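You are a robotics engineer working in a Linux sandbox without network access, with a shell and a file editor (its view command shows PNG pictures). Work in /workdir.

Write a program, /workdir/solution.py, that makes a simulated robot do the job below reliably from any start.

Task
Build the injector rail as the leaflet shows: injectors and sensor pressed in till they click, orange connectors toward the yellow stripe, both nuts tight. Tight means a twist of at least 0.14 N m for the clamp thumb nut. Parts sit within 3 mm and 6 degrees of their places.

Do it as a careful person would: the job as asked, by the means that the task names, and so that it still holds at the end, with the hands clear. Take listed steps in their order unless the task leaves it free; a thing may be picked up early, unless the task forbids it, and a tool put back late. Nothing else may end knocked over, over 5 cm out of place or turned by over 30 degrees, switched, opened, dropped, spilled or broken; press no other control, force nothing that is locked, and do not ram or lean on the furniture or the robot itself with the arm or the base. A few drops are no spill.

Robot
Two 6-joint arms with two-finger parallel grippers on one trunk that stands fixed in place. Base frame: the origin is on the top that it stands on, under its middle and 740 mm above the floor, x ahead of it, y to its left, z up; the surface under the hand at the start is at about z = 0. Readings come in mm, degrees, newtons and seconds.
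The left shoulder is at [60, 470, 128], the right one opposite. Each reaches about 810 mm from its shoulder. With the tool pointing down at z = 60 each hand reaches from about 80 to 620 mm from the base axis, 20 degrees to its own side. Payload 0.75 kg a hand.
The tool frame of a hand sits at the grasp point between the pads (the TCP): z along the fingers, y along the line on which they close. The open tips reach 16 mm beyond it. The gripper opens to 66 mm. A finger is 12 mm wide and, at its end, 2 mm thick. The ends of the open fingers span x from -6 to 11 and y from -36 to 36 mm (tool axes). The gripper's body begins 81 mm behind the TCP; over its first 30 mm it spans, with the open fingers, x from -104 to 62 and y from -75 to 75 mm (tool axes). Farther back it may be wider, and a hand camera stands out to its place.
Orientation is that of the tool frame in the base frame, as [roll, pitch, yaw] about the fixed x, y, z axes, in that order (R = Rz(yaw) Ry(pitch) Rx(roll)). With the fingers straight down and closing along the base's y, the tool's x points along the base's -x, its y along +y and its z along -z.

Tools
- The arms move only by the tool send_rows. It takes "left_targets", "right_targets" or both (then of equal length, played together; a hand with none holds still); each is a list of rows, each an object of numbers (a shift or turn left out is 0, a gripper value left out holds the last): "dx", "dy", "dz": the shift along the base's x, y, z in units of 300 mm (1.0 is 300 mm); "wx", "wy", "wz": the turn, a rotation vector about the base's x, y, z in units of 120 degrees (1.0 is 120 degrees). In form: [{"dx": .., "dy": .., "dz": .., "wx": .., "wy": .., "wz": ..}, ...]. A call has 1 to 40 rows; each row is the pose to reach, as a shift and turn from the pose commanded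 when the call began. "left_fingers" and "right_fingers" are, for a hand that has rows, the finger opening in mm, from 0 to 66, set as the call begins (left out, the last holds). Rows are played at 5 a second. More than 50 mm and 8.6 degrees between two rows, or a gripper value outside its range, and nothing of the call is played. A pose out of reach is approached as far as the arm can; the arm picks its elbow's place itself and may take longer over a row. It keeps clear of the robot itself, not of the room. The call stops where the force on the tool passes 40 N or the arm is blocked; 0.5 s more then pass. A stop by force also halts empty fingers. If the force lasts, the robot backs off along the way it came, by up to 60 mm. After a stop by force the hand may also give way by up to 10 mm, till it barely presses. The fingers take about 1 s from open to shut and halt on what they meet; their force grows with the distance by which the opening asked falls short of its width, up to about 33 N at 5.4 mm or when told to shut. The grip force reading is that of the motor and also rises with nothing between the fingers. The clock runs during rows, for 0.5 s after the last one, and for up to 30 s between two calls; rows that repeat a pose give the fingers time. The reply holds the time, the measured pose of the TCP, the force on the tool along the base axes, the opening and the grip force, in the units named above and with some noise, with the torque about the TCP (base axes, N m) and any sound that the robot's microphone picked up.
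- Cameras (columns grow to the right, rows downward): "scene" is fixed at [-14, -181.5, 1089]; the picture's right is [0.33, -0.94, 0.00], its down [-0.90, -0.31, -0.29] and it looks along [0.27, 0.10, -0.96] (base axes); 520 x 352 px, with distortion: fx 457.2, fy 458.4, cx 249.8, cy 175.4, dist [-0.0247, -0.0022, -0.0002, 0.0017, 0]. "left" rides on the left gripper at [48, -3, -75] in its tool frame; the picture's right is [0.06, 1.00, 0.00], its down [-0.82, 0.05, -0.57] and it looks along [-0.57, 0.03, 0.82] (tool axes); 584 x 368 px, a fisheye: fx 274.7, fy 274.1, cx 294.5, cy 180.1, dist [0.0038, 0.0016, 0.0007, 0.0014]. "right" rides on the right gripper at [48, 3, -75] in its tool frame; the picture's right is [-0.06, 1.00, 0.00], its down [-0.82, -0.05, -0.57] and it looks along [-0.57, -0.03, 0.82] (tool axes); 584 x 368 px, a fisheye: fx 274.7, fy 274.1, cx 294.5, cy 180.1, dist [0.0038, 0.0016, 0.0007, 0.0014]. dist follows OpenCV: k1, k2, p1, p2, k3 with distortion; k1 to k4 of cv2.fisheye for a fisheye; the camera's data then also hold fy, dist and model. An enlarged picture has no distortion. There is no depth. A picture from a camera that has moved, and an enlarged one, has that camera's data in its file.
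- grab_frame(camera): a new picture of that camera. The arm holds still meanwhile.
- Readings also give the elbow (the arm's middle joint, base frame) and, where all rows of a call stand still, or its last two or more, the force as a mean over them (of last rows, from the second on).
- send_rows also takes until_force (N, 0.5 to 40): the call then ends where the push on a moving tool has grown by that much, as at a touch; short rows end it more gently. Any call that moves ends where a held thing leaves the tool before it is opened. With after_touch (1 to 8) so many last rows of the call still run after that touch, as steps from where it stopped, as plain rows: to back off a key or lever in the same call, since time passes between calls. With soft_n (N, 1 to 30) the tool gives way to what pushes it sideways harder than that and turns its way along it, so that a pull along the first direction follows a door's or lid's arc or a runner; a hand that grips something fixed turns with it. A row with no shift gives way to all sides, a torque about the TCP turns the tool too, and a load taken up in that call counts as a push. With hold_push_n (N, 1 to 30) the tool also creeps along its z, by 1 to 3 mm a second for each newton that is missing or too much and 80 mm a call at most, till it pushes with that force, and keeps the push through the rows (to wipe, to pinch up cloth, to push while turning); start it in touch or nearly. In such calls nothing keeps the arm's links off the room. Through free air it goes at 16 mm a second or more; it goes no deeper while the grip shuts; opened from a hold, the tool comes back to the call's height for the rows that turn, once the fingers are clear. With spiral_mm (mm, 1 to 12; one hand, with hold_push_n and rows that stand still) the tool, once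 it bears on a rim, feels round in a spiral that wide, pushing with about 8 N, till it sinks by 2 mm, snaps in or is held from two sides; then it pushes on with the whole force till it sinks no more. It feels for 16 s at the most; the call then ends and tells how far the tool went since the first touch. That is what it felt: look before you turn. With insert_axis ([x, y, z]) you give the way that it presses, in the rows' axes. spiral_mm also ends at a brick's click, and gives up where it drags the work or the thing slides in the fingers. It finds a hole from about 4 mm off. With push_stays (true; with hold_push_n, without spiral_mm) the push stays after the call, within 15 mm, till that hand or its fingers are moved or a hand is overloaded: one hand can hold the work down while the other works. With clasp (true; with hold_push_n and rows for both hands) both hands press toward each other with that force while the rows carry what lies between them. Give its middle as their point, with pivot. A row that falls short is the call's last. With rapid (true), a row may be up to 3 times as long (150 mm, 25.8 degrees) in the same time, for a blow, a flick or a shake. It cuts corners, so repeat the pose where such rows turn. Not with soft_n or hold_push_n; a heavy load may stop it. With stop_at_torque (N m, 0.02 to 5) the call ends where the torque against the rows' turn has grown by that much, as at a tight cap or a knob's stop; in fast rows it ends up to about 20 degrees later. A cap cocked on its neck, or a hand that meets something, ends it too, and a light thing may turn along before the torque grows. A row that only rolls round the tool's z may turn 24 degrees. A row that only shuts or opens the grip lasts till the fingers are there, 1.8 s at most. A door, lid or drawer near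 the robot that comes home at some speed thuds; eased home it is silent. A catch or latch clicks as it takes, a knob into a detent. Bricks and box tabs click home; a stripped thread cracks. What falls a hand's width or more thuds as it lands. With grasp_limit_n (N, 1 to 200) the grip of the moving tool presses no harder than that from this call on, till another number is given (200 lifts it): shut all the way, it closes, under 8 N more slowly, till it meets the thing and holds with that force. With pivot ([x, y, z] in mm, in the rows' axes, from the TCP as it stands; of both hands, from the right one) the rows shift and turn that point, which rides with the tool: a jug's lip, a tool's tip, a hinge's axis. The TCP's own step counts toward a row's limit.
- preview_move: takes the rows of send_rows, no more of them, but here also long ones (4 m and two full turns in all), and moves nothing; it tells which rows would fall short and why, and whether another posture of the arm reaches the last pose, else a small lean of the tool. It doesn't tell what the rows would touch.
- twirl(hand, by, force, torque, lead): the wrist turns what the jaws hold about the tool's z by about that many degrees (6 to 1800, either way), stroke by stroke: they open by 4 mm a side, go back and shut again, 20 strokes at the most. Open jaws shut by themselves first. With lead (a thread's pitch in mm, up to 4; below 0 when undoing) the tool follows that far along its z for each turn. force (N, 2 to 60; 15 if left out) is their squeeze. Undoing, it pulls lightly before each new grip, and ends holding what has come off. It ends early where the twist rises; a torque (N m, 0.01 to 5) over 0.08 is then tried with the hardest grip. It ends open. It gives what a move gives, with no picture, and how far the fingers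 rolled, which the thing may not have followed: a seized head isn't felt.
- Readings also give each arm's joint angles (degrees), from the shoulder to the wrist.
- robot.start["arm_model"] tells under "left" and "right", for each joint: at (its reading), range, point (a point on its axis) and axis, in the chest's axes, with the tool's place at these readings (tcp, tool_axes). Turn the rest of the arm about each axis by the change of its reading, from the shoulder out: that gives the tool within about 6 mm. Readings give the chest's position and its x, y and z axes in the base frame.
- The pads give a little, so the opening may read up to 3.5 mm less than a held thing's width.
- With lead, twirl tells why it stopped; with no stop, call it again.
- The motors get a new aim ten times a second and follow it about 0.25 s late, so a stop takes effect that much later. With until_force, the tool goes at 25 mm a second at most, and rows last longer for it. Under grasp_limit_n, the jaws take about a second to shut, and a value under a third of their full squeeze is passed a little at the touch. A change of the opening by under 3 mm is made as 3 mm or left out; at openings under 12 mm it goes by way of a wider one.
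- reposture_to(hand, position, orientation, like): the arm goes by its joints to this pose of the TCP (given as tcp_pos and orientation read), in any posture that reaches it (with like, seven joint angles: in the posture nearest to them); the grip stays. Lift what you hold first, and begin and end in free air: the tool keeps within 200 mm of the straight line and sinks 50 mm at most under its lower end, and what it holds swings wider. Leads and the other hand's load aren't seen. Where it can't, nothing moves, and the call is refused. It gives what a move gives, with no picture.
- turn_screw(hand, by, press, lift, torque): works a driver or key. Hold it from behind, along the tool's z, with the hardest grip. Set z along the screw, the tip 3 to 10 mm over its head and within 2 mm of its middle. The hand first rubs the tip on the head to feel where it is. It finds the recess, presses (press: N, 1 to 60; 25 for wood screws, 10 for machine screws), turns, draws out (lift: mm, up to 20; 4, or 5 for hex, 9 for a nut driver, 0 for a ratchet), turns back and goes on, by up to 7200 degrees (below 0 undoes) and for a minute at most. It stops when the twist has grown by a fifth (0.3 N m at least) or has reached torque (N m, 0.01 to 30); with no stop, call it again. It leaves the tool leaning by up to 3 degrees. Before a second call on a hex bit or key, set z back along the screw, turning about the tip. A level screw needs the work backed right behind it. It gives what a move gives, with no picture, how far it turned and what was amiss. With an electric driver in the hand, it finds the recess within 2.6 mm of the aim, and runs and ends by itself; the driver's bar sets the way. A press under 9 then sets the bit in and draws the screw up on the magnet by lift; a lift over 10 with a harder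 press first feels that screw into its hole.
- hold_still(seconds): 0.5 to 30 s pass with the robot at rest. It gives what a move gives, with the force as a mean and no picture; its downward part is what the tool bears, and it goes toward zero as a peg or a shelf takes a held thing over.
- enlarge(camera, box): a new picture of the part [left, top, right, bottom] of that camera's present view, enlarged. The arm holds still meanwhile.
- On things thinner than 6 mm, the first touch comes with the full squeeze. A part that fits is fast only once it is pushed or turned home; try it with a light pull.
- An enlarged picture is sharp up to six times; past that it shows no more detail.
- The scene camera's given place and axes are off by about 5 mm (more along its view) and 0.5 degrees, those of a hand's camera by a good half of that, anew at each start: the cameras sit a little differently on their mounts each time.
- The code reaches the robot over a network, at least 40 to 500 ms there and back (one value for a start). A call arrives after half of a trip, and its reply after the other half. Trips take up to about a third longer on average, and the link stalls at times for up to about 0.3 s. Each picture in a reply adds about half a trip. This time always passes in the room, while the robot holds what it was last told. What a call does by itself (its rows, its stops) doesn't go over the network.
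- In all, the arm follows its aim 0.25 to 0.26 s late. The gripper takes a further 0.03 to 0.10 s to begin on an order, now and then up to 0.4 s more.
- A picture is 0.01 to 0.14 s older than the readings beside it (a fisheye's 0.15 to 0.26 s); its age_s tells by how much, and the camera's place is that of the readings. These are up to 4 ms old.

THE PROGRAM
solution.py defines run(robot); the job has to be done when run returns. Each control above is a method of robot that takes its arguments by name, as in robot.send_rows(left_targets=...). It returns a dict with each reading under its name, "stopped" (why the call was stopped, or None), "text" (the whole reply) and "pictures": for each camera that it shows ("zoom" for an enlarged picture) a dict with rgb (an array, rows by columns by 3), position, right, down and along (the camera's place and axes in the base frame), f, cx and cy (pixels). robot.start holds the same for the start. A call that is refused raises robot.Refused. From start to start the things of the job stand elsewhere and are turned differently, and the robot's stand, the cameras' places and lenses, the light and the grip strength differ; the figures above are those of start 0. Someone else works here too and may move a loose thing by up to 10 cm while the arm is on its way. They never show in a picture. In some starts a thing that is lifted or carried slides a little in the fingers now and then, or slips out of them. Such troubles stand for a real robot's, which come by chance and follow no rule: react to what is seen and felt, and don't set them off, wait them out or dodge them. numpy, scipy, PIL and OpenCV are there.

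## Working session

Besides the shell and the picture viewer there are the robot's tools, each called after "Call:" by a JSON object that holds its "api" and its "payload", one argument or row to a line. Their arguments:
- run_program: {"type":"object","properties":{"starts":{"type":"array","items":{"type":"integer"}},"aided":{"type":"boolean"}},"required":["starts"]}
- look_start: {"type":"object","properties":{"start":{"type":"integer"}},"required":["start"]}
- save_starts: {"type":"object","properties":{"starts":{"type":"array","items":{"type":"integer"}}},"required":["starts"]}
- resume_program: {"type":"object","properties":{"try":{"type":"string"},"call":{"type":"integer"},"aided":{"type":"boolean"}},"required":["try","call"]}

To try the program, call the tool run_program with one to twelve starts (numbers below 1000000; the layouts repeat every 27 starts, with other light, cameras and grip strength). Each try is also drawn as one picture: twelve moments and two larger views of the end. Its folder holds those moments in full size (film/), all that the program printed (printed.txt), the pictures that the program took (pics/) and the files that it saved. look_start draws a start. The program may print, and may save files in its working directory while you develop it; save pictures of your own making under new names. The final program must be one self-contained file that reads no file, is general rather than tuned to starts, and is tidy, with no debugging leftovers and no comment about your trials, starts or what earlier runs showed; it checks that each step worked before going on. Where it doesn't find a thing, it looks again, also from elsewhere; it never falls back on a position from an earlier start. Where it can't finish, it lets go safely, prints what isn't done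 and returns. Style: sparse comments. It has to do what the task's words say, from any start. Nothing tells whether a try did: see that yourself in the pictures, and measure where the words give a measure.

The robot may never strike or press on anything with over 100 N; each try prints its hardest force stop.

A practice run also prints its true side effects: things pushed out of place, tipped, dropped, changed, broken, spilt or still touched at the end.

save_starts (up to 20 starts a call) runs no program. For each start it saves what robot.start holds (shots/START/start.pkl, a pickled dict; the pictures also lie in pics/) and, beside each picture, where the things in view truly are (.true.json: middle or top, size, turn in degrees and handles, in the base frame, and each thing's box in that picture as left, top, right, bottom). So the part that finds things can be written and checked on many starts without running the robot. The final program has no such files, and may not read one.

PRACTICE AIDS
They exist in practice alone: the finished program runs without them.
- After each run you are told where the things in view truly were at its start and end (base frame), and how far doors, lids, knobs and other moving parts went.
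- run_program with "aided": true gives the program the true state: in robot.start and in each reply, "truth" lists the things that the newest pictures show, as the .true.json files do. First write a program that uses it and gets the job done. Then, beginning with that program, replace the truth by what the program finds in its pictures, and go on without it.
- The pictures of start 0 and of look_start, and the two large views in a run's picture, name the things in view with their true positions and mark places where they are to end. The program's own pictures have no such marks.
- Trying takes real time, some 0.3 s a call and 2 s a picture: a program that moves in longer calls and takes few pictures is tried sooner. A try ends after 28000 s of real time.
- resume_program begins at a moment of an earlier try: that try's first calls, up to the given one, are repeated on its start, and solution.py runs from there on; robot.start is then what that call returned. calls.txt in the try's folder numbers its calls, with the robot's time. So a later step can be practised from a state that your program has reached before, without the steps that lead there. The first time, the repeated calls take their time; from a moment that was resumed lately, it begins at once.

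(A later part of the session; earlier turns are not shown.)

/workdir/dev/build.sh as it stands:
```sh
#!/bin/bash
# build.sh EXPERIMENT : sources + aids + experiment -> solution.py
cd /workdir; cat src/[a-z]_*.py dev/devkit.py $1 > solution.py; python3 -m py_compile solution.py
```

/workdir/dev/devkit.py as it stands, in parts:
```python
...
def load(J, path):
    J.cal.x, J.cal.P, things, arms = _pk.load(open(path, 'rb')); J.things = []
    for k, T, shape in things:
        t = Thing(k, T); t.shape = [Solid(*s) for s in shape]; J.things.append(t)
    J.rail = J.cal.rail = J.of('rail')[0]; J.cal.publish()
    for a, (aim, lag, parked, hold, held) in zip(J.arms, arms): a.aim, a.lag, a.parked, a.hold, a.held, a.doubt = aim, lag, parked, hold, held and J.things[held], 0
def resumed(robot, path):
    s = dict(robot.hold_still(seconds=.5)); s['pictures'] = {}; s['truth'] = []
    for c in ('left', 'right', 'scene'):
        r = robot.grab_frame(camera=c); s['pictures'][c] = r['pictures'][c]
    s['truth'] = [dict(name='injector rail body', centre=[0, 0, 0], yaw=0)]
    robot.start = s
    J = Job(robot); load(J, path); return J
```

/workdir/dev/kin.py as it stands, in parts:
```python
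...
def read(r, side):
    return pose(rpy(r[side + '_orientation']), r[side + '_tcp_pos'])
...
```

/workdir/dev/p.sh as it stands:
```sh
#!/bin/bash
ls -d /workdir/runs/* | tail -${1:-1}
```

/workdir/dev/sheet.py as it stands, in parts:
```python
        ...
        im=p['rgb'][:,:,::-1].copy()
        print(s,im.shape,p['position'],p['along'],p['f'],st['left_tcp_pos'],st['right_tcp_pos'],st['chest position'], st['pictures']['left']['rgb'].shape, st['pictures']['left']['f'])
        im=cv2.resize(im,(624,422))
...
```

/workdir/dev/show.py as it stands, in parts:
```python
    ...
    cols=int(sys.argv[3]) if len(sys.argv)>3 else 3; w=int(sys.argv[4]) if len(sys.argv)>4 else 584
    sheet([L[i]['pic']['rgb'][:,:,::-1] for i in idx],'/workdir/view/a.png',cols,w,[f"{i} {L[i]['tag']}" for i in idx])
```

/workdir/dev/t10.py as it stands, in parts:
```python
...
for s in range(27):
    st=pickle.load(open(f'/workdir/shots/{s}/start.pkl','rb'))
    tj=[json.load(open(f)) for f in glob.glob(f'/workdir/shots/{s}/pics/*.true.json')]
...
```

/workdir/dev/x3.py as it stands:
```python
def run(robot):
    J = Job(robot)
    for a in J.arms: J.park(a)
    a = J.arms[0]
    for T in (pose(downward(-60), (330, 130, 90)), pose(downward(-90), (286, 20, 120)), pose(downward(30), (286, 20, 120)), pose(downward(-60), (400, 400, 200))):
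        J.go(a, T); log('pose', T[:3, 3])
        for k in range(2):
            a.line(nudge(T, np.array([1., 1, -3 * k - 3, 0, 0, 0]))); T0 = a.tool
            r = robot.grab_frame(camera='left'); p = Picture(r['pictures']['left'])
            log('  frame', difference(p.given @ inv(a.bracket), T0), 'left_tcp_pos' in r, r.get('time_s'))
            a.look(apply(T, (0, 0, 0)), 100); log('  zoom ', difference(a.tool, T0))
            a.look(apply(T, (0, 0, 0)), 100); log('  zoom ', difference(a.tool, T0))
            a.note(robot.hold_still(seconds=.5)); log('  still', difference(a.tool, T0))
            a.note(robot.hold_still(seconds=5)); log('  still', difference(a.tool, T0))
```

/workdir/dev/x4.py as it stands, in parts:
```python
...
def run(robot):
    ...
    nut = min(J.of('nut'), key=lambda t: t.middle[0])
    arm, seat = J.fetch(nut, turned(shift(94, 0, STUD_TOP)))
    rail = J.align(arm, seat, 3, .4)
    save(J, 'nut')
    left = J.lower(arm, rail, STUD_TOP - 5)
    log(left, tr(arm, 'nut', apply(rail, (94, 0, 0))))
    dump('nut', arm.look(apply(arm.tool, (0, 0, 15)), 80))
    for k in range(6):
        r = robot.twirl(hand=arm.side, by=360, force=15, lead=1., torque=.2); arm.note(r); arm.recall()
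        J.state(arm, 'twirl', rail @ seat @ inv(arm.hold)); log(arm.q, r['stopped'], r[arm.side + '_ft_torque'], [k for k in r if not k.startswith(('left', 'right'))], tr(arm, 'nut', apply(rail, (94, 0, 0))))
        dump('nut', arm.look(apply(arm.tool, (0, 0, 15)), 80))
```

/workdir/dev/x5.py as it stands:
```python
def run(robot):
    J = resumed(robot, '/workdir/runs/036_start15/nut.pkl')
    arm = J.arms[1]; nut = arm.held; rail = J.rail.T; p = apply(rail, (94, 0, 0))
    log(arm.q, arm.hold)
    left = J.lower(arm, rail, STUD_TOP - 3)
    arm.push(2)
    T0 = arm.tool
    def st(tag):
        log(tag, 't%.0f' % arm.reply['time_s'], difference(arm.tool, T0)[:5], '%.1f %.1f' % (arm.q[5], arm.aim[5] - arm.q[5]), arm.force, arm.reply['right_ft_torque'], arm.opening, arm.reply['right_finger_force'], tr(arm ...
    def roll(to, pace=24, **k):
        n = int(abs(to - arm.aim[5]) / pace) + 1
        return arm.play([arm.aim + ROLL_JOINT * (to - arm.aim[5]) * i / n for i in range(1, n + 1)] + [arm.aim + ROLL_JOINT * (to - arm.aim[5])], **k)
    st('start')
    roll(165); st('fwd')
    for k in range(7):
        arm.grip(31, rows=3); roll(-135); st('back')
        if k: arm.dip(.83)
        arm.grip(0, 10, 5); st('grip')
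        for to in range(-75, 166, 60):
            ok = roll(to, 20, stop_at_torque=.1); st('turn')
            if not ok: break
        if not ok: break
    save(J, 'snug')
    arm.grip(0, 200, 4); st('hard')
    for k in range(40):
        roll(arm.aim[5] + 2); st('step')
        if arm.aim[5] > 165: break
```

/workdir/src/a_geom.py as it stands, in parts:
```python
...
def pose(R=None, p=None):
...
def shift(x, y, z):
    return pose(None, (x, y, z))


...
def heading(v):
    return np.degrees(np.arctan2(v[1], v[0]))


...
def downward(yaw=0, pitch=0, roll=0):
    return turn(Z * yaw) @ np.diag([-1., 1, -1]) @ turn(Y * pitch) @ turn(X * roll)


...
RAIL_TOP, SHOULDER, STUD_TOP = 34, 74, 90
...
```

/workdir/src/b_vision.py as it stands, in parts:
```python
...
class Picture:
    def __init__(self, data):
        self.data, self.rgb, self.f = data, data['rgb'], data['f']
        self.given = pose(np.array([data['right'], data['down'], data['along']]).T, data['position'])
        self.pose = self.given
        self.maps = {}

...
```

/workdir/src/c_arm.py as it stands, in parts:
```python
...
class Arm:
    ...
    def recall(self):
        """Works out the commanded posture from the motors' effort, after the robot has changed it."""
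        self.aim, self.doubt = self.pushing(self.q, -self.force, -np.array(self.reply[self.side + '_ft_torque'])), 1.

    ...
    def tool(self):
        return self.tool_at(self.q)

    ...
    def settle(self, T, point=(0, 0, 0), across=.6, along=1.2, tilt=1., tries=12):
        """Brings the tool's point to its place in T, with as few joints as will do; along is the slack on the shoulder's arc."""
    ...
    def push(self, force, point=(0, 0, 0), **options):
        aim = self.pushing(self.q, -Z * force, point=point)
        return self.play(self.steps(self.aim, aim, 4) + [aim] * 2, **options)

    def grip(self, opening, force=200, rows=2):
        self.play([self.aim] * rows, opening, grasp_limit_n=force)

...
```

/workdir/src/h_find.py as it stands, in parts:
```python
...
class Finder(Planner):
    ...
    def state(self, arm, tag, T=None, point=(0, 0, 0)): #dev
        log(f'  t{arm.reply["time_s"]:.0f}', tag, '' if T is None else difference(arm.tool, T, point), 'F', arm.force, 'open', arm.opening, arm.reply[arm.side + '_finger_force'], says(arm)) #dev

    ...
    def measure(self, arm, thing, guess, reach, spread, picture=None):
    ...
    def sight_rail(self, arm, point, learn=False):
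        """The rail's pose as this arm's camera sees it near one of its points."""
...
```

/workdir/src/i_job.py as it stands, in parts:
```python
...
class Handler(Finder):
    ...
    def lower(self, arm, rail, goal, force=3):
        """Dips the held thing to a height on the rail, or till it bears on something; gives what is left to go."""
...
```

Call:
{"api": "resume_program", "payload": {
  "try": "036_start15",
  "call": 538,
  "aided": true
}}

```text
start 15: the program ran to its end; ended at 1026 s after 178 calls; force stops 0; side effects: ir nut1 is still touched; picture: runs/037_start15/film.png
truly, at the start (base frame, mm): injector rail body middle [280.0, -42.0, 45.0], turned -90.0 degrees; injector seal middle [89.0, 207.0, 6.0], turned 158.0 degrees; injector seal middle [400.0, 319.0, 6.0], turned 29.0 degrees; injector seal middle [194.0, 39.0, 6.0], turned 57.0 degrees; injector seal middle [379.0, 84.0, 6.0], turned -118.0 degrees; clamp bar middle [236.0, -240.0, 4.0], turned -5.0 degrees; gas injector middle [221.0, 241.0, 10.0], turned 170.0 degrees; gas injector middle [375.0, -25.0, 10.0], turned -164.0 degrees; gas injector middle [476.0, 249.0, 10.0], turned -163.0 degrees; gas injector middle [177.0, -76.0, 10.0], turned -24.0 degrees; clamp thumb nut middle [466.0, -371.0, 8.0], turned 101.0 degrees; clamp thumb nut middle [174.0, -148.0, 8.0], turned -41.0 degrees; pressure sensor middle [87.0, -228.0, 11.0], turned 112.0 degrees; injector block middle [315.0, 250.0, 16.0], turned -90.0 degrees; leaflet middle [529.0, -125.0, 133.0], turned -88.0 degrees; sensor block middle [360.0, -360.0, 10.0], turned -90.0 degrees
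truly, at the end (base frame, mm): injector rail body middle [282.0, -43.0, 45.0], turned -91.0 degrees; injector seal middle [284.0, 30.0, 35.0], turned -92.0 degrees; clamp bar middle [283.0, -30.0, 79.0], turned -92.0 degrees; gas injector middle [288.0, -47.0, 54.0], turned 125.0 degrees; gas injector middle [284.0, -17.0, 53.0], turned 11.0 degrees; gas injector middle [274.0, -90.0, 53.0], turned -91.0 degrees; gas injector middle [277.0, 30.0, 53.0], turned -91.0 degrees; clamp thumb nut middle [466.0, -371.0, 8.0], turned 101.0 degrees; clamp thumb nut middle [280.0, -124.0, 91.0], turned -26.0 degrees; pressure sensor middle [279.0, -158.0, 43.0], turned -90.0 degrees; leaflet middle [529.0, -125.0, 133.0], turned -88.0 degrees; sensor block middle [360.0, -360.0, 10.0], turned -90.0 degrees; injector block middle [315.0, 250.0, 16.0], turned -90.0 degrees
```

```bash
cd /workdir; cat $(dev/p.sh)/out.txt | cut -c1-260
```

```text
[ 57.21  12.65  95.6    0.28  71.32 147.42] [[-1.    0.    0.   -0.13]
 [ 0.    1.    0.    0.  ]
 [-0.    0.   -1.   21.34]
 [ 0.    0.    0.    1.  ]]
  t890 lower 1.3  F [0.8 2.5 3.3] open 19.8 8.4 
  t891 lower 1.2  F [ 0.5 -0.5 10.6] open 19.8 8.9 
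start t893 [0. 0. 0. 0. 0.] 147.3 0.1 [2.  3.  1.5] [-0.24, 0.01, 0.01] 19.8 8.5 ([281.0, -124.0, 96.0], -113.0, 0) ([282.0, -43.0, 45.0], -91.0, 0) 
fwd t894 [ 0.1  -0.   -0.   -0.03  0.13] 164.3 0.7 [-0.9  0.6 -2.9] [-0.03, -0.13, 0.07] 19.8 8.2 ([281.0, -124.0, 96.0], -130.0, 0) ([282.0, -43.0, 45.0], -91.0, 0) 
back t899 [-0.8   0.01 -0.   -0.6   0.2 ] -135.1 0.1 [0.7 1.9 1.3] [-0.14, 0.05, 0.0] 30.8 0.0 ([281.0, -124.0, 96.0], -130.0, 0) ([282.0, -43.0, 45.0], -91.0, 0) 
grip t901 [-0.2  -0.5  -0.1  -0.44  0.07] -135.2 0.2 [1.7 2.6 2.3] [-0.22, 0.07, 0.0] 21.3 9.6 ([281.0, -124.0, 96.0], -130.0, 0) ([282.0, -43.0, 45.0], -91.0, 0) 
turn t903 [-0.2  -0.3  -0.3  -0.53  0.15] -75.1 0.1 [1.6 3.4 1.8] [-0.12, 0.2, 0.0] 21.3 9.6 ([281.0, -124.0, 96.0], 170.0, 0) ([282.0, -43.0, 45.0], -91.0, 0) 
turn t905 [-0.1  -0.3  -0.4   0.6  -0.31] -15.4 0.4 [-0.2  0.4  0.8] [0.06, -0.15, 0.05] 21.3 9.4 ([281.0, -124.0, 96.0], 110.0, 0) ([282.0, -43.0, 45.0], -91.0, 0) 
turn t907 [-0.   -0.4  -0.4   0.34 -0.33] 44.6 0.4 [-3.3 -5.2 -1.6] [0.15, -0.21, 0.09] 21.3 9.8 ([281.0, -124.0, 96.0], 50.0, 0) ([282.0, -43.0, 45.0], -91.0, 0) 
turn t908 [-0.1  -0.5  -0.5   0.12 -0.15] 104.5 0.5 [-0.1 -0.1  0. ] [0.06, -0.09, 0.06] 21.3 9.3 ([281.0, -124.0, 96.0], -10.0, 0) ([282.0, -43.0, 45.0], -91.0, 0) 
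turn t910 [-0.1  -0.5  -0.6  -0.24  0.06] 164.6 0.4 [1.1 0.1 1. ] [-0.17, 0.09, 0.06] 21.3 9.3 ([281.0, -124.0, 96.0], -70.0, 0) ([282.0, -43.0, 45.0], -91.0, 0) 
back t915 [-0.7   0.21 -0.2  -0.44  0.07] -135.0 -0.0 [ 2.   2.4 -0.1] [-0.2, 0.06, 0.01] 31.2 0.0 ([281.0, -124.0, 96.0], -70.0, 0) ([282.0, -43.0, 45.0], -91.0, 0) 
grip t920 [ 0.5  -0.3  -0.4  -0.19 -0.14] -135.2 0.3 [ 1.8  1.3 -0.6] [-0.19, 0.02, 0.05] 21.3 9.0 ([281.0, -124.0, 96.0], -68.0, 0) ([282.0, -43.0, 45.0], -91.0, 0) 
turn t922 [ 0.49 -1.7  -0.5  -0.35 -0.34] -74.9 -0.1 [0.9 0.3 0.5] [0.01, 0.01, 0.09] 20.1 8.2 ([281.0, -124.0, 95.0], -121.0, 0) ([282.0, -43.0, 45.0], -91.0, 0) 
turn t923 [-0.9  -1.39 -0.5   0.24  0.19] -15.0 -0.0 [-1.5 -2.8 -0.1] [0.09, -0.09, 0.05] 19.8 9.3 ([281.0, -124.0, 95.0], -177.0, 0) ([282.0, -43.0, 45.0], -91.0, 0) 
turn t925 [-1.5  -0.48 -0.8   0.24 -0.1 ] 44.5 0.5 [-0.3  1.  -0.9] [-0.21, -0.04, 0.04] 19.8 9.5 ([281.0, -124.0, 95.0], 123.0, 0) ([282.0, -43.0, 45.0], -91.0, 0) 
turn t927 [-1.49  0.42 -0.9   0.22 -0.11] 104.6 0.4 [ 1.5  1.7 -0.3] [-0.16, 0.12, 0.04] 19.8 9.2 ([281.0, -124.0, 95.0], 65.0, 0) ([282.0, -43.0, 45.0], -91.0, 0) 
turn t928 [-0.3   0.41 -0.8   0.16 -0.  ] 164.4 0.6 [ 0.1  0.2 -0.1] [0.05, -0.15, 0.06] 19.8 9.7 ([280.0, -124.0, 95.0], 5.0, 0) ([282.0, -43.0, 45.0], -91.0, 0) 
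back t933 [-0.7   0.01 -0.1  -0.35 -0.  ] -135.1 0.1 [ 2.4  1.8 -0.4] [-0.07, -0.02, 0.02] 30.8 0.0 ([280.0, -124.0, 95.0], 5.0, 0) ([282.0, -43.0, 45.0], -91.0, 0) 
grip t938 [ 0.   -0.5  -0.4  -0.34 -0.15] -135.1 0.1 [ 1.3  1.9 -0.3] [-0.05, -0.05, 0.0] 21.3 9.0 ([280.0, -124.0, 95.0], 5.0, 0) ([282.0, -43.0, 45.0], -91.0, 0) 
turn t940 [-0.3  -1.19 -0.8  -0.6  -0.02] -75.6 0.6 [-1.9 -1.8  0.8] [0.11, -0.12, 0.03] 21.3 9.4 ([280.0, -124.0, 95.0], -54.0, 0) ([282.0, -43.0, 45.0], -91.0, 0) 
turn t941 [-1.   -1.39 -0.8   0.5   0.  ] -15.4 0.4 [-0.8 -2.1 -0.7] [0.12, -0.09, 0.08] 21.3 9.3 ([280.0, -124.0, 94.0], -115.0, 0) ([282.0, -43.0, 45.0], -91.0, 0) 
turn t943 [-1.5  -0.88 -0.9   0.24 -0.1 ] 44.8 0.2 [0.5 0.1 0.2] [-0.12, 0.0, 0.06] 21.3 8.9 ([280.0, -124.0, 94.0], -175.0, 0) ([282.0, -43.0, 45.0], -91.0, 0) 
turn t945 [-1.49  0.02 -1.2   0.06 -0.28] 104.8 0.2 [ 0.3 -0.6  0.4] [-0.13, 0.01, 0.08] 21.3 8.9 ([280.0, -124.0, 94.0], 125.0, 0) ([282.0, -43.0, 45.0], -91.0, 0) 
turn t947 [-0.49  0.01 -1.1  -0.09 -0.27] 164.4 0.6 [2.4 3.8 0.7] [-0.16, 0.05, 0.04] 21.3 9.4 ([280.0, -124.0, 94.0], 65.0, 0) ([282.0, -43.0, 45.0], -91.0, 0) 
back t952 [-0.79  0.51 -0.7  -0.19 -0.14] -134.8 -0.2 [ 0.7  2.4 -0.5] [-0.11, 0.0, -0.02] 31.2 0.1 ([280.0, -124.0, 94.0], 65.0, 0) ([282.0, -43.0, 45.0], -91.0, 0) 
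grip t957 [ 0.81 -0.4  -1.5  -0.16 -0.44] -134.7 -0.0 [1.1 0.8 0.7] [-0.03, 0.08, 0.0] 20.5 9.1 ([280.0, -124.0, 94.0], 70.0, 0) ([282.0, -43.0, 45.0], -91.0, 0) 
turn t959 [ 1.39 -3.   -1.7  -0.28 -0.86] -75.0 0.0 [ 2.4 -0.7  0.6] [-0.05, 0.12, -0.01] 19.8 8.6 ([280.0, -124.0, 94.0], 19.0, 0) ([282.0, -43.0, 45.0], -91.0, 0) 
turn t961 [-1.41 -3.08 -1.7   0.24  1.06] -15.1 0.1 [ -3.6 -10.1  -0.1] [0.14, 0.0, 0.05] 19.8 8.7 ([280.0, -124.0, 94.0], -39.0, 0) ([282.0, -43.0, 45.0], -91.0, 0) 
turn t963 [-3.4  -1.06 -1.91  0.19  0.39] 44.6 0.4 [-2.2 -1.9  0. ] [-0.16, 0.09, 0.06] 19.8 9.0 ([281.0, -124.0, 94.0], -99.0, 0) ([282.0, -43.0, 45.0], -91.0, 0) 
turn t965 [-2.78  1.44 -2.    0.26 -0.21] 104.5 0.5 [ 0.6  2.1 -0.8] [-0.02, 0.15, 0.06] 19.8 9.0 ([280.0, -124.0, 93.0], -159.0, 0) ([282.0, -43.0, 45.0], -91.0, 0) 
turn t967 [-0.18  2.01 -1.9   0.39 -0.45] 164.6 0.4 [ 1.8  3.6 -1. ] [-0.06, -0.02, 0.07] 19.8 9.1 ([280.0, -124.0, 93.0], 141.0, 0) ([282.0, -43.0, 45.0], -91.0, 0) 
back t972 [-0.48  0.72 -1.7  -0.17 -0.29] -135.0 -0.0 [3.9 4.  0.4] [-0.03, -0.03, 0.0] 30.8 0.0 ([280.0, -124.0, 93.0], 141.0, 0) ([282.0, -43.0, 45.0], -91.0, 0) 
grip t976 [ 1.51 -0.2  -2.19  0.18 -0.72] -134.7 -0.2 [4.5 2.5 0.8] [-0.19, 0.11, 0.03] 20.9 8.4 ([280.0, -124.0, 93.0], 142.0, 0) ([282.0, -43.0, 45.0], -91.0, 0) 
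turn t978 [ 1.   -2.19 -2.4  -0.04 -0.77] -75.2 0.2 [ 0.3 -3.6 -1.3] [0.07, -0.2, 0.09] 20.9 8.2 ([280.0, -124.0, 93.0], 82.0, 0) ([282.0, -43.0, 45.0], -91.0, 0) 
turn t980 [-1.3  -1.67 -2.5  -0.02  0.38] -15.4 0.4 [-3.  -3.4  0.2] [-0.09, 0.01, 0.06] 20.5 8.2 ([280.0, -124.0, 93.0], 17.0, 0) ([282.0, -43.0, 45.0], -91.0, 0) 
turn t982 [-1.99 -0.97 -2.2  -0.18 -0.06] 44.9 0.1 [-2.  -2.6  0.3] [-0.2, 0.08, 0.04] 20.5 9.9 ([280.0, -124.0, 93.0], -45.0, 0) ([282.0, -43.0, 45.0], -91.0, 0) 
turn t984 [-1.98  0.63 -2.   -0.13 -0.36] 104.4 0.6 [-1.4 -2.2  0.3] [-0.07, 0.04, 0.1] 20.5 9.6 ([280.0, -124.0, 93.0], -104.0, 0) ([282.0, -43.0, 45.0], -91.0, 0) 
turn t986 [-0.38  0.92 -2.2  -0.05 -0.68] 164.8 0.2 [ 2.8  3.4 -0.7] [-0.14, 0.14, 0.03] 20.5 8.8 ([280.0, -124.0, 92.0], -165.0, 0) ([282.0, -43.0, 45.0], -91.0, 0) 
back t991 [-0.48  1.32 -1.8   0.13 -0.26] -135.1 0.1 [0.4 2.  0.5] [-0.16, -0.01, 0.0] 31.5 0.0 ([280.0, -124.0, 92.0], -165.0, 0) ([282.0, -43.0, 45.0], -91.0, 0) 
grip t996 [ 2.01 -0.3  -1.99  0.11 -0.8 ] -134.8 -0.2 [ 2.9  1.5 -0.6] [-0.24, -0.02, 0.05] 20.5 8.4 ([280.0, -124.0, 92.0], -159.0, 0) ([282.0, -43.0, 45.0], -91.0, 0) 
turn t998 [ 1.99 -3.4  -2.5  -0.19 -1.1 ] -75.2 0.2 [-0.1 -5.7  2.7] [0.0, -0.11, 0.1] 19.8 8.8 ([280.0, -124.0, 92.0], 153.0, 0) ([282.0, -43.0, 45.0], -91.0, 0) 
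turn t1000 [-1.2  -2.57 -2.9  -0.09  0.83] -15.0 0.0 [-0.7 -4.3  3.1] [-0.33, 0.14, 0.04] 20.1 8.7 ([280.0, -124.0, 92.0], 97.0, 0) ([282.0, -43.0, 45.0], -91.0, 0) 
turn t1001 [-2.89 -0.86 -2.91 -0.11  0.03] 44.6 0.4 [-3.1 -5.4  0.5] [-0.1, 0.08, 0.07] 19.8 8.8 ([280.0, -124.0, 92.0], 38.0, 0) ([282.0, -43.0, 45.0], -91.0, 0) 
turn t1003 [-2.28  1.04 -2.9  -0.05 -0.55] 104.5 0.5 [-4.9 -4.6 -3.3] [0.15, -0.12, 0.05] 19.8 8.6 ([280.0, -124.0, 92.0], -22.0, 0) ([282.0, -43.0, 45.0], -91.0, 0) 
turn t1005 [-0.58  1.32 -2.8   0.16 -0.61] 164.6 0.4 [0.2 0.4 0.2] [-0.05, 0.09, 0.09] 19.8 8.7 ([280.0, -124.0, 92.0], -82.0, 0) ([282.0, -43.0, 45.0], -91.0, 0) 
back t1010 [-0.18  0.82 -2.6   0.15 -0.41] -134.8 -0.2 [ 0.6  1.  -0.7] [0.04, -0.06, -0.02] 30.8 0.1 ([280.0, -124.0, 92.0], -82.0, 0) ([282.0, -43.0, 45.0], -91.0, 0) 
grip t1014 [ 1.62  0.41 -3.49  0.34 -0.85] -134.5 -0.3 [ 2.   0.4 -0.1] [-0.02, -0.02, 0.0] 20.9 9.0 ([280.0, -124.0, 92.0], -82.0, 0) ([282.0, -43.0, 45.0], -91.0, 0) 
turn t1016 [ 0.9  -2.18 -3.6   0.13 -0.85] -75.3 0.3 [ 1.3 -0.1  2.4] [-0.11, -0.02, 0.05] 20.9 8.7 ([280.0, -124.0, 91.0], -141.0, 0) ([282.0, -43.0, 45.0], -91.0, 0) 
turn t1018 [-1.5  -2.67 -3.71  0.03  0.66] -15.3 0.3 [ 0.4 -0.6  4.5] [-0.27, 0.2, 0.04] 20.9 8.4 ([280.0, -124.0, 91.0], 156.0, 0) ([282.0, -43.0, 45.0], -91.0, 0) 
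turn t1020 [-3.09 -1.05 -3.91 -0.11  0.03] 44.4 0.6 [-4.2 -4.9  0.4] [-0.08, 0.05, 0.01] 20.9 8.2 ([280.0, -124.0, 91.0], 97.0, 0) ([282.0, -43.0, 45.0], -91.0, 0) 
turn t1022 [-2.58  1.04 -3.5   0.14 -0.47] 104.1 0.9 [-3.5 -5.  -2.2] [0.16, -0.14, 0.06] 20.9 8.5 ([280.0, -124.0, 91.0], 36.0, 0) ([282.0, -43.0, 45.0], -91.0, 0) 
turn t1023 [-0.57  1.83 -3.7   0.24 -0.73] 164.6 0.4 [0.3 0.  0.2] [0.04, 0.07, 0.02] 20.9 8.0 ([280.0, -124.0, 91.0], -24.0, 0) ([282.0, -43.0, 45.0], -91.0, 0) 
SAVED snug 886.8 1023.3
hard t1025 [-0.47  1.73 -3.7   0.24 -0.73] 164.6 0.4 [ 2.3  2.9 -0.2] [-0.21, -0.06, 0.04] 20.1 31.3 ([280.0, -124.0, 91.0], -24.0, 0) ([282.0, -43.0, 45.0], -91.0, 0) 
step t1026 [-0.37  1.73 -3.7   0.24 -0.73] 166.5 0.5 [ 1.7  4.1 -0.1] [-0.18, -0.03, 0.07] 20.1 31.2 ([280.0, -124.0, 91.0], -26.0, 0) ([282.0, -43.0, 45.0], -91.0, 0) 
```

```bash
cd /workdir; tail -1 runs/037_start15/calls.txt; python3 - <<'EOF'
s=open('dev/x5.py').read()
s=s.replace("036_start15/nut.pkl","037_start15/snug.pkl").replace("    left = J.lower(arm, rail, STUD_TOP - 3)\n    arm.push(2)\n","")
s=s[:s.index("    st('start')")]
s+='''    arm.recall()
    arm.grip(31, rows=3); roll(-135); st('back')
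    rail = J.sight_rail(arm, (94, 0, 90))
    f = J.measure(arm, nut, rail @ shift(94, 0, 83), 3, (2, 2, 2, .5, .5, .1))
    T = pose(downward(heading(arm.tool[:3, 0]) + 180), f.T[:3, 3] + Z * 19)
    arm.settle(T, across=.4); J.state(arm, 'centred', T); T0 = arm.tool
    arm.grip(0, 200, 5); st('grip')
    for k in range(60):
        roll(arm.aim[5] + 5); st('step')
        if arm.aim[5] > 160: break
'''
open('dev/x5.py','w').write(s)
EOF
dev/build.sh dev/x5.py
```

```text
716 1026.1 s grab_frame
```

Call:
{"api": "resume_program", "payload": {
  "try": "037_start15",
  "call": 716,
  "aided": true
}}

```text
start 15: the program ran to its end; ended at 1108 s after 193 calls; force stops 0; side effects: ir nut1 is still touched; picture: runs/038_start15/film.png
truly, at the start (base frame, mm): injector rail body middle [280.0, -42.0, 45.0], turned -90.0 degrees; injector seal middle [89.0, 207.0, 6.0], turned 158.0 degrees; injector seal middle [400.0, 319.0, 6.0], turned 29.0 degrees; injector seal middle [194.0, 39.0, 6.0], turned 57.0 degrees; injector seal middle [379.0, 84.0, 6.0], turned -118.0 degrees; clamp bar middle [236.0, -240.0, 4.0], turned -5.0 degrees; gas injector middle [221.0, 241.0, 10.0], turned 170.0 degrees; gas injector middle [375.0, -25.0, 10.0], turned -164.0 degrees; gas injector middle [476.0, 249.0, 10.0], turned -163.0 degrees; gas injector middle [177.0, -76.0, 10.0], turned -24.0 degrees; clamp thumb nut middle [466.0, -371.0, 8.0], turned 101.0 degrees; clamp thumb nut middle [174.0, -148.0, 8.0], turned -41.0 degrees; pressure sensor middle [87.0, -228.0, 11.0], turned 112.0 degrees; injector block middle [315.0, 250.0, 16.0], turned -90.0 degrees; leaflet middle [529.0, -125.0, 133.0], turned -88.0 degrees; sensor block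 middle [360.0, -360.0, 10.0], turned -90.0 degrees
truly, at the end (base frame, mm): injector rail body middle [283.0, -43.0, 45.0], turned -91.0 degrees; injector seal middle [283.0, -50.0, 35.0], turned 129.0 degrees; injector seal middle [282.0, -90.0, 35.0], turned -21.0 degrees; injector seal middle [285.0, 30.0, 35.0], turned -92.0 degrees; clamp bar middle [284.0, -30.0, 79.0], turned -91.0 degrees; gas injector middle [289.0, -47.0, 54.0], turned 125.0 degrees; gas injector middle [285.0, -17.0, 53.0], turned 11.0 degrees; gas injector middle [275.0, -90.0, 53.0], turned -91.0 degrees; gas injector middle [278.0, 30.0, 53.0], turned -90.0 degrees; clamp thumb nut middle [466.0, -371.0, 8.0], turned 101.0 degrees; clamp thumb nut middle [282.0, -124.0, 90.0], turned -129.0 degrees; pressure sensor middle [281.0, -158.0, 43.0], turned -90.0 degrees; leaflet middle [529.0, -125.0, 133.0], turned -88.0 degrees; sensor block middle [360.0, -360.0, 10.0], turned -90.0 degrees; injector block middle [315.0, 250.0, 16.0], turned -90.0 degrees
```

```bash
cd /workdir; cat $(dev/p.sh)/out.txt | cut -c1-260
```

```text
[ 57.64  13.4   96.36  -0.11  69.8  166.47] [[-1.    0.    0.   -0.13]
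 [ 0.    1.    0.    0.  ]
 [-0.    0.   -1.   21.34]
 [ 0.    0.    0.    1.  ]]
back t1032 [-0.01 -1.7   0.7   0.13  0.12] -134.2 -0.8 [-1.9 -3.7 -2.4] [0.03, 0.0, -0.01] 31.2 0.1 ([280.0, -124.0, 91.0], -26.0, 0) ([282.0, -43.0, 45.0], -91.0, 0) 
  #1 rail 0.70 226 [ 0.52 -0.63  0.13 -0.11 -0.33 -1.25] brass 0.6 blue 0.9 steel 0.8 lit 0.8 red 1.0 black 0.3 orange 0.0
  #2 nut 0.79 184 [-0.66 -0.33 -1.16 -0.04 -0.27  0.  ] brass 0.8 lit 1.0
  t1036 centred [ 0.04  0.09  0.97 -0.21  0.07 -0.3 ] F [-0.4  0.8 -0.3] open 31.2 0.1 
grip t1038 [ 0.    0.4   0.    0.12 -0.08] -134.4 -0.1 [0.2 1.7 0.9] [-0.02, 0.11, -0.01] 20.5 33.0 ([280.0, -124.0, 91.0], -26.0, 0) ([282.0, -43.0, 45.0], -91.0, 0) 
step t1039 [ 0.    0.4   0.    0.13 -0.08] -130.2 0.7 [1.7 4.9 2.3] [-0.27, -0.02, 0.05] 20.5 33.1 ([280.0, -124.0, 91.0], -30.0, 0) ([282.0, -43.0, 45.0], -91.0, 0) 
step t1040 [ 0.1   0.4  -0.1   0.14 -0.08] -125.1 0.6 [1.1 1.7 0.9] [-0.3, 0.03, 0.1] 20.5 32.9 ([280.0, -124.0, 91.0], -35.0, 0) ([282.0, -43.0, 45.0], -91.0, 0) 
step t1041 [ 0.    0.4  -0.1   0.16 -0.18] -119.8 0.4 [1.3 4.1 0.9] [-0.04, 0.01, 0.08] 20.5 33.3 ([280.0, -124.0, 91.0], -40.0, 0) ([282.0, -43.0, 45.0], -91.0, 0) 
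step t1042 [ 0.    0.4  -0.1   0.17 -0.28] -114.4 -0.1 [2.8 3.5 1.1] [-0.07, 0.18, 0.01] 20.5 33.1 ([280.0, -124.0, 91.0], -45.0, 0) ([282.0, -43.0, 45.0], -91.0, 0) 
step t1044 [ 0.    0.4  -0.1   0.18 -0.18] -110.1 0.6 [ 0.3 -0.5  0.2] [0.15, -0.22, 0.06] 20.5 32.8 ([280.0, -124.0, 91.0], -50.0, 0) ([282.0, -43.0, 45.0], -91.0, 0) 
step t1045 [ 0.    0.4  -0.1   0.19 -0.19] -105.1 0.6 [2.  4.4 1. ] [-0.11, -0.01, 0.08] 20.5 33.1 ([280.0, -124.0, 91.0], -55.0, 0) ([282.0, -43.0, 45.0], -91.0, 0) 
step t1046 [ 0.    0.4  -0.1   0.19 -0.19] -99.6 0.1 [-1.4 -1.9 -1.9] [0.37, -0.11, 0.06] 20.5 33.2 ([280.0, -124.0, 91.0], -60.0, 0) ([282.0, -43.0, 45.0], -91.0, 0) 
step t1047 [ 0.    0.4  -0.1   0.2  -0.19] -95.0 0.5 [2.1 4.8 0.7] [-0.18, 0.04, 0.07] 20.5 33.1 ([280.0, -124.0, 91.0], -65.0, 0) ([282.0, -43.0, 45.0], -91.0, 0) 
step t1048 [ 0.    0.4  -0.1   0.23 -0.09] -90.0 0.5 [-1.  -1.3  0.1] [0.17, -0.19, 0.07] 20.5 33.2 ([280.0, -124.0, 91.0], -70.0, 0) ([282.0, -43.0, 45.0], -91.0, 0) 
step t1049 [ 0.    0.4  -0.1   0.19 -0.29] -84.8 0.3 [ 1.3  2.6 -0.1] [0.08, 0.07, 0.01] 20.5 33.8 ([280.0, -124.0, 91.0], -75.0, 0) ([282.0, -43.0, 45.0], -91.0, 0) 
step t1050 [ 0.    0.4  -0.1   0.12 -0.16] -80.0 0.6 [-1.4 -0.7 -4.6] [0.24, -0.29, 0.1] 20.5 33.3 ([280.0, -124.0, 91.0], -79.0, 0) ([282.0, -43.0, 45.0], -91.0, 0) 
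step t1052 [ 0.    0.5  -0.1   0.2  -0.29] -74.8 0.4 [2.3 4.3 0.6] [-0.11, -0.02, 0.08] 20.5 33.2 ([280.0, -124.0, 91.0], -84.0, 0) ([282.0, -43.0, 45.0], -91.0, 0) 
step t1053 [ 0.    0.5  -0.1   0.2  -0.28] -69.7 0.3 [ 3.1  3.5 -1.4] [-0.08, 0.19, 0.07] 20.5 32.7 ([280.0, -124.0, 91.0], -89.0, 0) ([282.0, -43.0, 45.0], -91.0, 0) 
step t1054 [ 0.    0.5  -0.1   0.1  -0.24] -65.1 0.6 [-2.7 -3.9 -3.6] [0.21, -0.23, 0.1] 20.5 33.1 ([280.0, -124.0, 91.0], -94.0, 0) ([282.0, -43.0, 45.0], -91.0, 0) 
step t1055 [ 0.    0.5  -0.1   0.1  -0.23] -60.0 0.5 [0.2 0.9 0. ] [-0.07, -0.05, 0.11] 20.1 32.5 ([280.0, -124.0, 91.0], -95.0, 0) ([282.0, -43.0, 45.0], -91.0, 0) 
step t1056 [ 0.1   0.1  -0.1   0.11 -0.23] -54.8 0.4 [1.2 1.6 1.3] [0.08, -0.05, 0.03] 19.8 32.7 ([280.0, -124.0, 91.0], -95.0, 0) ([282.0, -43.0, 45.0], -91.0, 0) 
step t1057 [ 0.1   0.1  -0.1   0.05 -0.31] -50.3 0.8 [-0.2  0.2  0. ] [-0.09, -0.07, 0.1] 19.4 33.1 ([280.0, -124.0, 91.0], -97.0, 0) ([282.0, -43.0, 45.0], -91.0, 0) 
step t1058 [ 0.1   0.1  -0.1   0.05 -0.3 ] -45.2 0.7 [ 2.5  2.7 -0.8] [-0.04, -0.06, 0.14] 19.4 33.4 ([280.0, -124.0, 91.0], -101.0, 0) ([282.0, -43.0, 45.0], -91.0, 0) 
step t1060 [ 0.1   0.   -0.1   0.05 -0.29] -40.2 0.8 [0.4 1.  0.2] [-0.07, -0.06, 0.18] 19.4 33.0 ([280.0, -124.0, 91.0], -105.0, 0) ([282.0, -43.0, 45.0], -91.0, 0) 
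step t1061 [ 0.1   0.   -0.1   0.04 -0.28] -35.5 1.1 [1.4 3.8 0.5] [-0.21, 0.04, 0.22] 19.4 33.2 ([280.0, -124.0, 91.0], -109.0, 0) ([282.0, -43.0, 45.0], -91.0, 0) 
step t1062 [ 0.1   0.   -0.1   0.13 -0.35] -30.9 1.4 [1.7 5.  1.6] [-0.22, 0.06, 0.26] 19.4 33.7 ([280.0, -124.0, 91.0], -113.0, 0) ([282.0, -43.0, 45.0], -91.0, 0) 
step t1063 [ 0.1   0.   -0.1   0.12 -0.34] -26.1 1.6 [ 0.2  0.6 -0.1] [-0.08, 0.01, 0.31] 19.4 33.2 ([280.0, -124.0, 91.0], -116.0, 0) ([282.0, -43.0, 45.0], -91.0, 0) 
step t1064 [ 0.1   0.   -0.1   0.12 -0.33] -21.2 1.7 [-0.4 -0.5 -1.8] [0.12, -0.01, 0.36] 19.4 32.9 ([280.0, -124.0, 91.0], -120.0, 0) ([282.0, -43.0, 45.0], -91.0, 0) 
step t1066 [ 0.1  -0.1  -0.1   0.11 -0.32] -16.4 1.9 [0.6 1.3 0.4] [0.02, 0.0, 0.42] 19.8 32.9 ([280.0, -124.0, 91.0], -124.0, 0) ([282.0, -43.0, 45.0], -91.0, 0) 
step t1067 [-0.   -0.3  -0.1   0.01 -0.39] -11.2 1.7 [1.9 3.8 1.7] [-0.1, -0.04, 0.45] 20.1 33.1 ([280.0, -124.0, 91.0], -125.0, 0) ([282.0, -43.0, 45.0], -91.0, 0) 
step t1068 [-0.7  -0.79 -0.31 -0.1  -0.45] -6.2 1.7 [-1.3 -1.7 -0.1] [0.11, -0.13, 0.4] 20.1 32.5 ([280.0, -124.0, 91.0], -126.0, 0) ([282.0, -43.0, 45.0], -91.0, 0) 
step t1069 [-1.01 -1.39 -0.31 -0.43 -0.65] -0.8 1.3 [-1.3 -1.  -0.6] [0.04, -0.05, 0.36] 20.5 33.7 ([280.0, -124.0, 91.0], -127.0, 0) ([282.0, -43.0, 45.0], -91.0, 0) 
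step t1070 [-1.91 -1.98 -0.11 -0.69 -0.75] 5.0 0.5 [-3.1 -5.2  0.9] [0.06, -0.12, 0.11] 20.1 32.7 ([280.0, -124.0, 91.0], -127.0, 0) ([282.0, -43.0, 45.0], -91.0, 0) 
step t1072 [-2.42 -2.28 -0.31 -1.14 -0.79] 9.6 0.9 [-4.  -3.2  3.8] [0.12, -0.01, 0.16] 19.8 33.2 ([280.0, -124.0, 91.0], -127.0, 0) ([282.0, -43.0, 45.0], -91.0, 0) 
step t1073 [-3.61 -2.37 -0.21 -1.08 -1.28] 15.1 0.4 [-3.6 -5.4  4.5] [0.07, 0.17, 0.14] 19.4 33.0 ([280.0, -124.0, 91.0], -128.0, 0) ([282.0, -43.0, 45.0], -91.0, 0) 
step t1074 [-4.02 -2.57 -0.11 -1.27 -1.3 ] 19.2 1.3 [-3.7 -3.2  6.7] [-0.12, 0.1, 0.26] 19.0 33.5 ([280.0, -124.0, 91.0], -128.0, 0) ([282.0, -43.0, 45.0], -91.0, 0) 
step t1075 [-5.02 -2.76 -0.32 -1.43 -1.43] 24.3 1.2 [-5.3 -7.4  2.5] [0.16, 0.11, 0.32] 19.0 33.0 ([280.0, -124.0, 91.0], -128.0, 0) ([282.0, -43.0, 45.0], -91.0, 0) 
step t1076 [-5.92 -2.45 -0.32 -1.67 -1.42] 29.6 1.0 [-6.4 -6.4  5.7] [-0.07, 0.03, 0.21] 18.6 32.8 ([280.0, -124.0, 91.0], -129.0, 0) ([282.0, -43.0, 45.0], -91.0, 0) 
step t1077 [-6.32 -2.55 -0.22 -1.83 -1.68] 34.3 1.2 [-8.5 -7.9  2.1] [0.05, 0.1, 0.33] 18.2 32.6 ([281.0, -124.0, 91.0], -129.0, 0) ([282.0, -43.0, 45.0], -91.0, 0) 
step t1078 [-7.11 -1.94  0.08 -1.66 -1.67] 41.0 -0.4 [-7.1 -4.2  8.6] [-0.17, 0.17, -0.11] 17.1 33.1 ([281.0, -124.0, 91.0], -130.0, 1) ([283.0, -43.0, 45.0], -91.0, 1) 
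step t1080 [-7.81 -1.24  0.18 -1.96 -1.49] 45.8 -0.2 [-8.4 -7.1  0. ] [-0.14, 0.16, -0.03] 16.0 32.5 ([282.0, -124.0, 91.0], -130.0, 1) ([283.0, -43.0, 45.0], -91.0, 1) 
step t1081 [-8.21 -0.83  0.18  1.98  1.36] 50.2 0.3 [-6.9 -2.1  2.6] [-0.21, 0.19, 0.0] 15.2 33.2 ([282.0, -124.0, 91.0], -130.0, 1) ([283.0, -43.0, 45.0], -91.0, 1) 
step t1082 [-8.6   0.17  0.28  1.83  1.35] 55.3 0.2 [-6.7 -1.6  1. ] [-0.13, 0.24, 0.03] 14.4 32.6 ([282.0, -124.0, 91.0], -130.0, 1) ([283.0, -43.0, 45.0], -91.0, 1) 
step t1083 [-9.39  0.88  0.28  1.55  1.2 ] 60.3 0.2 [-5.5 -1.4  0.7] [-0.16, 0.23, 0.12] 14.1 32.8 ([282.0, -124.0, 91.0], -130.0, 1) ([283.0, -43.0, 46.0], -91.0, 1) 
step t1085 [-10.3    1.08   0.98   2.15   0.95] 65.2 -0.0 [-3.4 -3.5  0. ] [0.08, -0.16, 0.0] 0.0 23.8 ([287.0, -124.0, 93.0], -130.0, 4) ([286.0, -43.0, 47.0], -91.0, 4) 
step t1087 [-11.49   1.69   0.47   2.15   0.96] 69.9 0.2 [-3.5  0.4 -1.2] [-0.02, -0.05, -0.02] 0.0 23.3 ([286.0, -124.0, 92.0], -130.0, 3) ([285.0, -43.0, 47.0], -91.0, 3) 
step t1088 [-12.78   2.3    0.47   2.43   0.96] 74.7 0.5 [-2.8  1.1  0.7] [-0.09, -0.03, 0.06] 0.0 23.1 ([284.0, -124.0, 92.0], -130.0, 2) ([284.0, -43.0, 46.0], -91.0, 2) 
step t1089 [-14.48   3.22   0.37   2.46   1.08] 79.9 0.3 [-5.2 -0.3 -2. ] [0.01, 0.06, 0.03] 0.0 23.3 ([282.0, -124.0, 91.0], -130.0, 1) ([283.0, -43.0, 45.0], -91.0, 1) 
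step t1090 [-15.27   3.62   0.47   2.35   1.09] 84.6 0.6 [-5.7  0.8 -1. ] [-0.12, 0.04, 0.06] 0.0 23.9 ([282.0, -124.0, 91.0], -130.0, 0) ([283.0, -43.0, 45.0], -91.0, 0) 
step t1091 [-15.87   4.13   0.37   2.41   1.2 ] 89.7 0.5 [-5.2  2.5 -0.6] [-0.12, 0.09, 0.09] 0.0 23.9 ([281.0, -124.0, 90.0], -130.0, 0) ([283.0, -43.0, 45.0], -91.0, 0) 
step t1092 [-16.06   4.93   0.37   2.3    1.08] 94.9 0.3 [-4.8  3.1  1.5] [-0.13, 0.03, 0.11] 0.0 23.7 ([281.0, -124.0, 90.0], -130.0, 0) ([283.0, -43.0, 45.0], -91.0, 0) 
step t1094 [-16.06   5.43   0.37   2.32   0.95] 99.5 0.6 [-5.9  3.6  0.2] [-0.14, 0.04, 0.1] 0.0 24.5 ([281.0, -124.0, 90.0], -130.0, 0) ([283.0, -43.0, 45.0], -91.0, 0) 
step t1095 [-15.96   5.53   0.77   2.37   0.94] 104.3 0.8 [-6.   1.8 -1.3] [0.01, -0.06, 0.07] 0.0 23.7 ([281.0, -124.0, 90.0], -130.0, 0) ([283.0, -43.0, 45.0], -91.0, 0) 
step t1096 [-16.06   5.73   0.87   2.35   1.07] 109.4 0.7 [-6.4  2.7 -1. ] [0.02, -0.06, 0.06] 0.0 24.0 ([281.0, -124.0, 90.0], -130.0, 0) ([283.0, -43.0, 45.0], -91.0, 0) 
step t1097 [-15.96   5.83   0.97   2.31   1.09] 114.5 0.7 [-6.3  2.5 -1.4] [0.12, -0.19, 0.07] 0.0 23.9 ([281.0, -124.0, 90.0], -130.0, 0) ([283.0, -43.0, 45.0], -91.0, 0) 
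step t1098 [-15.86   5.82   1.17   2.28   1.12] 119.4 0.8 [-5.7  1.8 -0.3] [0.05, -0.04, 0.01] 0.0 23.3 ([281.0, -124.0, 90.0], -129.0, 0) ([283.0, -43.0, 45.0], -91.0, 0) 
step t1099 [-15.76   5.82   1.27   2.16   1.2 ] 124.6 0.6 [-5.   3.  -0.7] [0.02, 0.01, 0.05] 0.0 23.6 ([282.0, -124.0, 90.0], -129.0, 0) ([283.0, -43.0, 45.0], -91.0, 0) 
step t1100 [-15.56   5.92   1.37   2.15   1.23] 129.5 0.6 [-4.5  2.8 -1.4] [0.03, -0.03, 0.07] 0.0 23.6 ([282.0, -124.0, 90.0], -129.0, 0) ([283.0, -43.0, 45.0], -91.0, 0) 
step t1102 [-15.36   5.82   1.37   2.     1.24] 134.3 0.9 [-5.   1.  -1.1] [0.04, -0.05, 0.03] 0.0 24.2 ([282.0, -124.0, 90.0], -129.0, 0) ([283.0, -43.0, 45.0], -91.0, 0) 
step t1103 [-15.06   5.82   1.47   2.02   1.28] 139.4 0.8 [-5.7  1.6 -0.4] [0.03, -0.04, 0.03] 0.0 24.1 ([282.0, -124.0, 90.0], -129.0, 0) ([283.0, -43.0, 45.0], -91.0, 0) 
step t1104 [-14.57   5.61   1.57   2.12   1.4 ] 144.4 0.8 [-2.6  5.2  1.4] [-0.11, 0.09, 0.03] 0.0 24.0 ([282.0, -124.0, 90.0], -129.0, 0) ([283.0, -43.0, 45.0], -91.0, 0) 
step t1105 [-14.27   5.41   1.57   2.01   1.43] 149.4 0.8 [-2.2  5.5  1. ] [-0.13, 0.08, 0.02] 0.0 23.4 ([282.0, -124.0, 90.0], -129.0, 0) ([283.0, -43.0, 45.0], -91.0, 0) 
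step t1106 [-13.97   5.61   1.47   1.98   1.39] 154.2 1.0 [-2.3  5.1 -0.5] [-0.07, 0.09, 0.05] 0.0 23.9 ([282.0, -124.0, 90.0], -129.0, 0) ([283.0, -43.0, 45.0], -91.0, 0) 
step t1107 [-13.47   5.3    1.47   1.9    1.43] 159.6 0.6 [-2.7  3.5  0. ] [0.04, 0.09, 0.0] 0.0 23.5 ([282.0, -124.0, 90.0], -129.0, 0) ([283.0, -43.0, 45.0], -91.0, 0) 
```

```bash
cd /workdir/dev; cat show.py; python3 - <<'EOF'
import cv2,pickle,numpy as np
from show import sheet
ims=[];n=[]
for s in range(27):
    st=pickle.load(open(f'/workdir/shots/{s}/start.pkl','rb'))
    ims.append(st['pictures']['scene']['rgb'][:,:,::-1].copy()); n.append(str(s))
    print(s, np.round(st['left_tcp_pos']), np.round(st['right_tcp_pos']), np.round(st['pictures']['scene']['position']), np.round(st['pictures']['scene']['along'],2), round(st['pictures']['scene']['f']), st['pictures']['scene']['rgb'].shape[:2])
W,H=400,272
out=np.zeros((H*6,W*5,3),'u1')
for i,im in enumerate(ims):
    im=cv2.resize(im,(W,H),interpolation=cv2.INTER_AREA); cv2.putText(im,n[i],(3,18),0,.6,(0,255,255),2); out[i//5*H:i//5*H+H,i%5*W:i%5*W+W]=im
cv2.imwrite('/workdir/view/a.png',out)
EOF
```

```text
import sys,pickle,cv2,numpy as np
def sheet(ims,out,cols=3,w=620,labels=None):
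    o=[]
    for i,im in enumerate(ims):
        h=int(w*max(i.shape[0]/i.shape[1] for i in ims)); c=np.zeros((h,w,3),np.uint8); s=min(w/im.shape[1],h/im.shape[0])
        r=cv2.resize(im,None,fx=s,fy=s,interpolation=cv2.INTER_CUBIC if s>1 else cv2.INTER_AREA)[:h,:w]; c[:r.shape[0],:r.shape[1]]=r
        if labels: cv2.putText(c,str(labels[i]),(4,16),0,0.55,(0,255,255),1,cv2.LINE_AA)
        o.append(c)
    while len(o)%cols: o.append(np.zeros_like(o[0]))
    cv2.imwrite(out,np.vstack([np.hstack(o[i:i+cols]) for i in range(0,len(o),cols)]))
if __name__=='__main__':
    L=pickle.load(open(sys.argv[1],'rb')); idx=eval(sys.argv[2]) if len(sys.argv)>2 else range(len(L))
    cols=int(sys.argv[3]) if len(sys.argv)>3 else 3; w=int(sys.argv[4]) if len(sys.argv)>4 else 584
    sheet([L[i]['pic']['rgb'][:,:,::-1] for i in idx],'/workdir/view/a.png',cols,w,[f"{i} {L[i]['tag']}" for i in idx])
0 [349.  65. 220.] [ 332. -254.  275.] [ -14. -182. 1089.] [ 0.27  0.1  -0.96] 457 (352, 520)
1 [275. 225. 323.] [349. -61. 219.] [-334. -507. 1235.] [ 0.4   0.41 -0.82] 473 (352, 520)
2 [351.  48. 219.] [ 271. -229.  335.] [-369.  404.  777.] [ 0.59 -0.47 -0.66] 473 (352, 520)
3 [283. 214. 318.] [349. -63. 218.] [-334.  689. 1108.] [ 0.45 -0.48 -0.75] 473 (352, 520)
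4 [392. 436. 299.] [ 396. -470.  204.] [-162. -438.  947.] [ 0.37  0.49 -0.79] 361 (352, 520)
5 [367. 327. 288.] [290.  -6. 220.] [  53. -326. 1028.] [ 0.12  0.33 -0.93] 398 (352, 520)
6 [289.  13. 220.] [ 278. -219.  314.] [-341. -668.  855.] [ 0.42  0.55 -0.72] 451 (352, 520)
7 [356. 413. 307.] [ 396. -470.  205.] [  -9. -650.  837.] [ 0.28  0.62 -0.73] 357 (352, 520)
8 [341. 357. 287.] [353. -31. 220.] [-269.  590.  889.] [ 0.53 -0.44 -0.73] 439 (352, 520)
9 [341.  96. 220.] [ 356. -220.  222.] [ -505. -1007.   817.] [ 0.53  0.65 -0.54] 473 (352, 520)
10 [282.  71. 268.] [ 349. -232.  222.] [-281. -570.  902.] [ 0.56  0.39 -0.73] 473 (352, 520)
11 [374. 188. 222.] [ 339. -101.  241.] [-597. -804.  966.] [ 0.59  0.56 -0.58] 473 (352, 520)
12 [310. 170. 246.] [ 315. -163.  271.] [-254.  431.  810.] [ 0.46 -0.47 -0.75] 473 (352, 520)
13 [346. 236. 258.] [286. -46. 270.] [-362.  584.  805.] [ 0.55 -0.5  -0.66] 473 (352, 520)
14 [282. 215. 316.] [289. -23. 261.] [-537. -349.  614.] [ 0.71  0.46 -0.53] 419 (352, 520)
15 [343.  88. 220.] [ 314. -163.  247.] [   5. -257. 1053.] [ 0.22  0.24 -0.95] 473 (352, 520)
16 [337. 109. 262.] [ 341. -242.  261.] [-341.  347.  856.] [ 0.51 -0.37 -0.77] 425 (352, 520)
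17 [290.   5. 219.] [ 282. -310.  327.] [-418. -502.  839.] [ 0.59  0.42 -0.69] 409 (352, 520)
18 [362. 211. 222.] [343. -90. 220.] [-365.  575.  645.] [ 0.55 -0.62 -0.56] 473 (352, 520)
19 [290.  16. 218.] [ 275. -359.  346.] [-314.  557.  752.] [ 0.47 -0.62 -0.63] 411 (352, 520)
20 [348.  68. 243.] [ 347. -234.  221.] [ -23. -578.  868.] [ 0.27  0.48 -0.83] 394 (352, 520)
21 [424. 363. 222.] [ 396. -470.  205.] [-356. -499.  847.] [ 0.51  0.49 -0.7 ] 398 (352, 520)
22 [397. 471. 294.] [ 352. -431.  298.] [-210.  479.  972.] [ 0.35 -0.52 -0.78] 397 (352, 520)
23 [252. 335. 350.] [ 396. -470.  204.] [-374. -635.  724.] [ 0.45  0.68 -0.58] 437 (352, 520)
24 [287.  48. 268.] [ 297. -193.  266.] [-483. -435.  719.] [ 0.66  0.44 -0.61] 434 (352, 520)
25 [322. 148. 220.] [344. -81. 219.] [  80.   16. 1075.] [ 0.21  0.02 -0.98] 473 (352, 520)
26 [340. 101. 220.] [ 319. -154.  245.] [  13.  -59. 1062.] [ 0.2   0.05 -0.98] 470 (352, 520)
```

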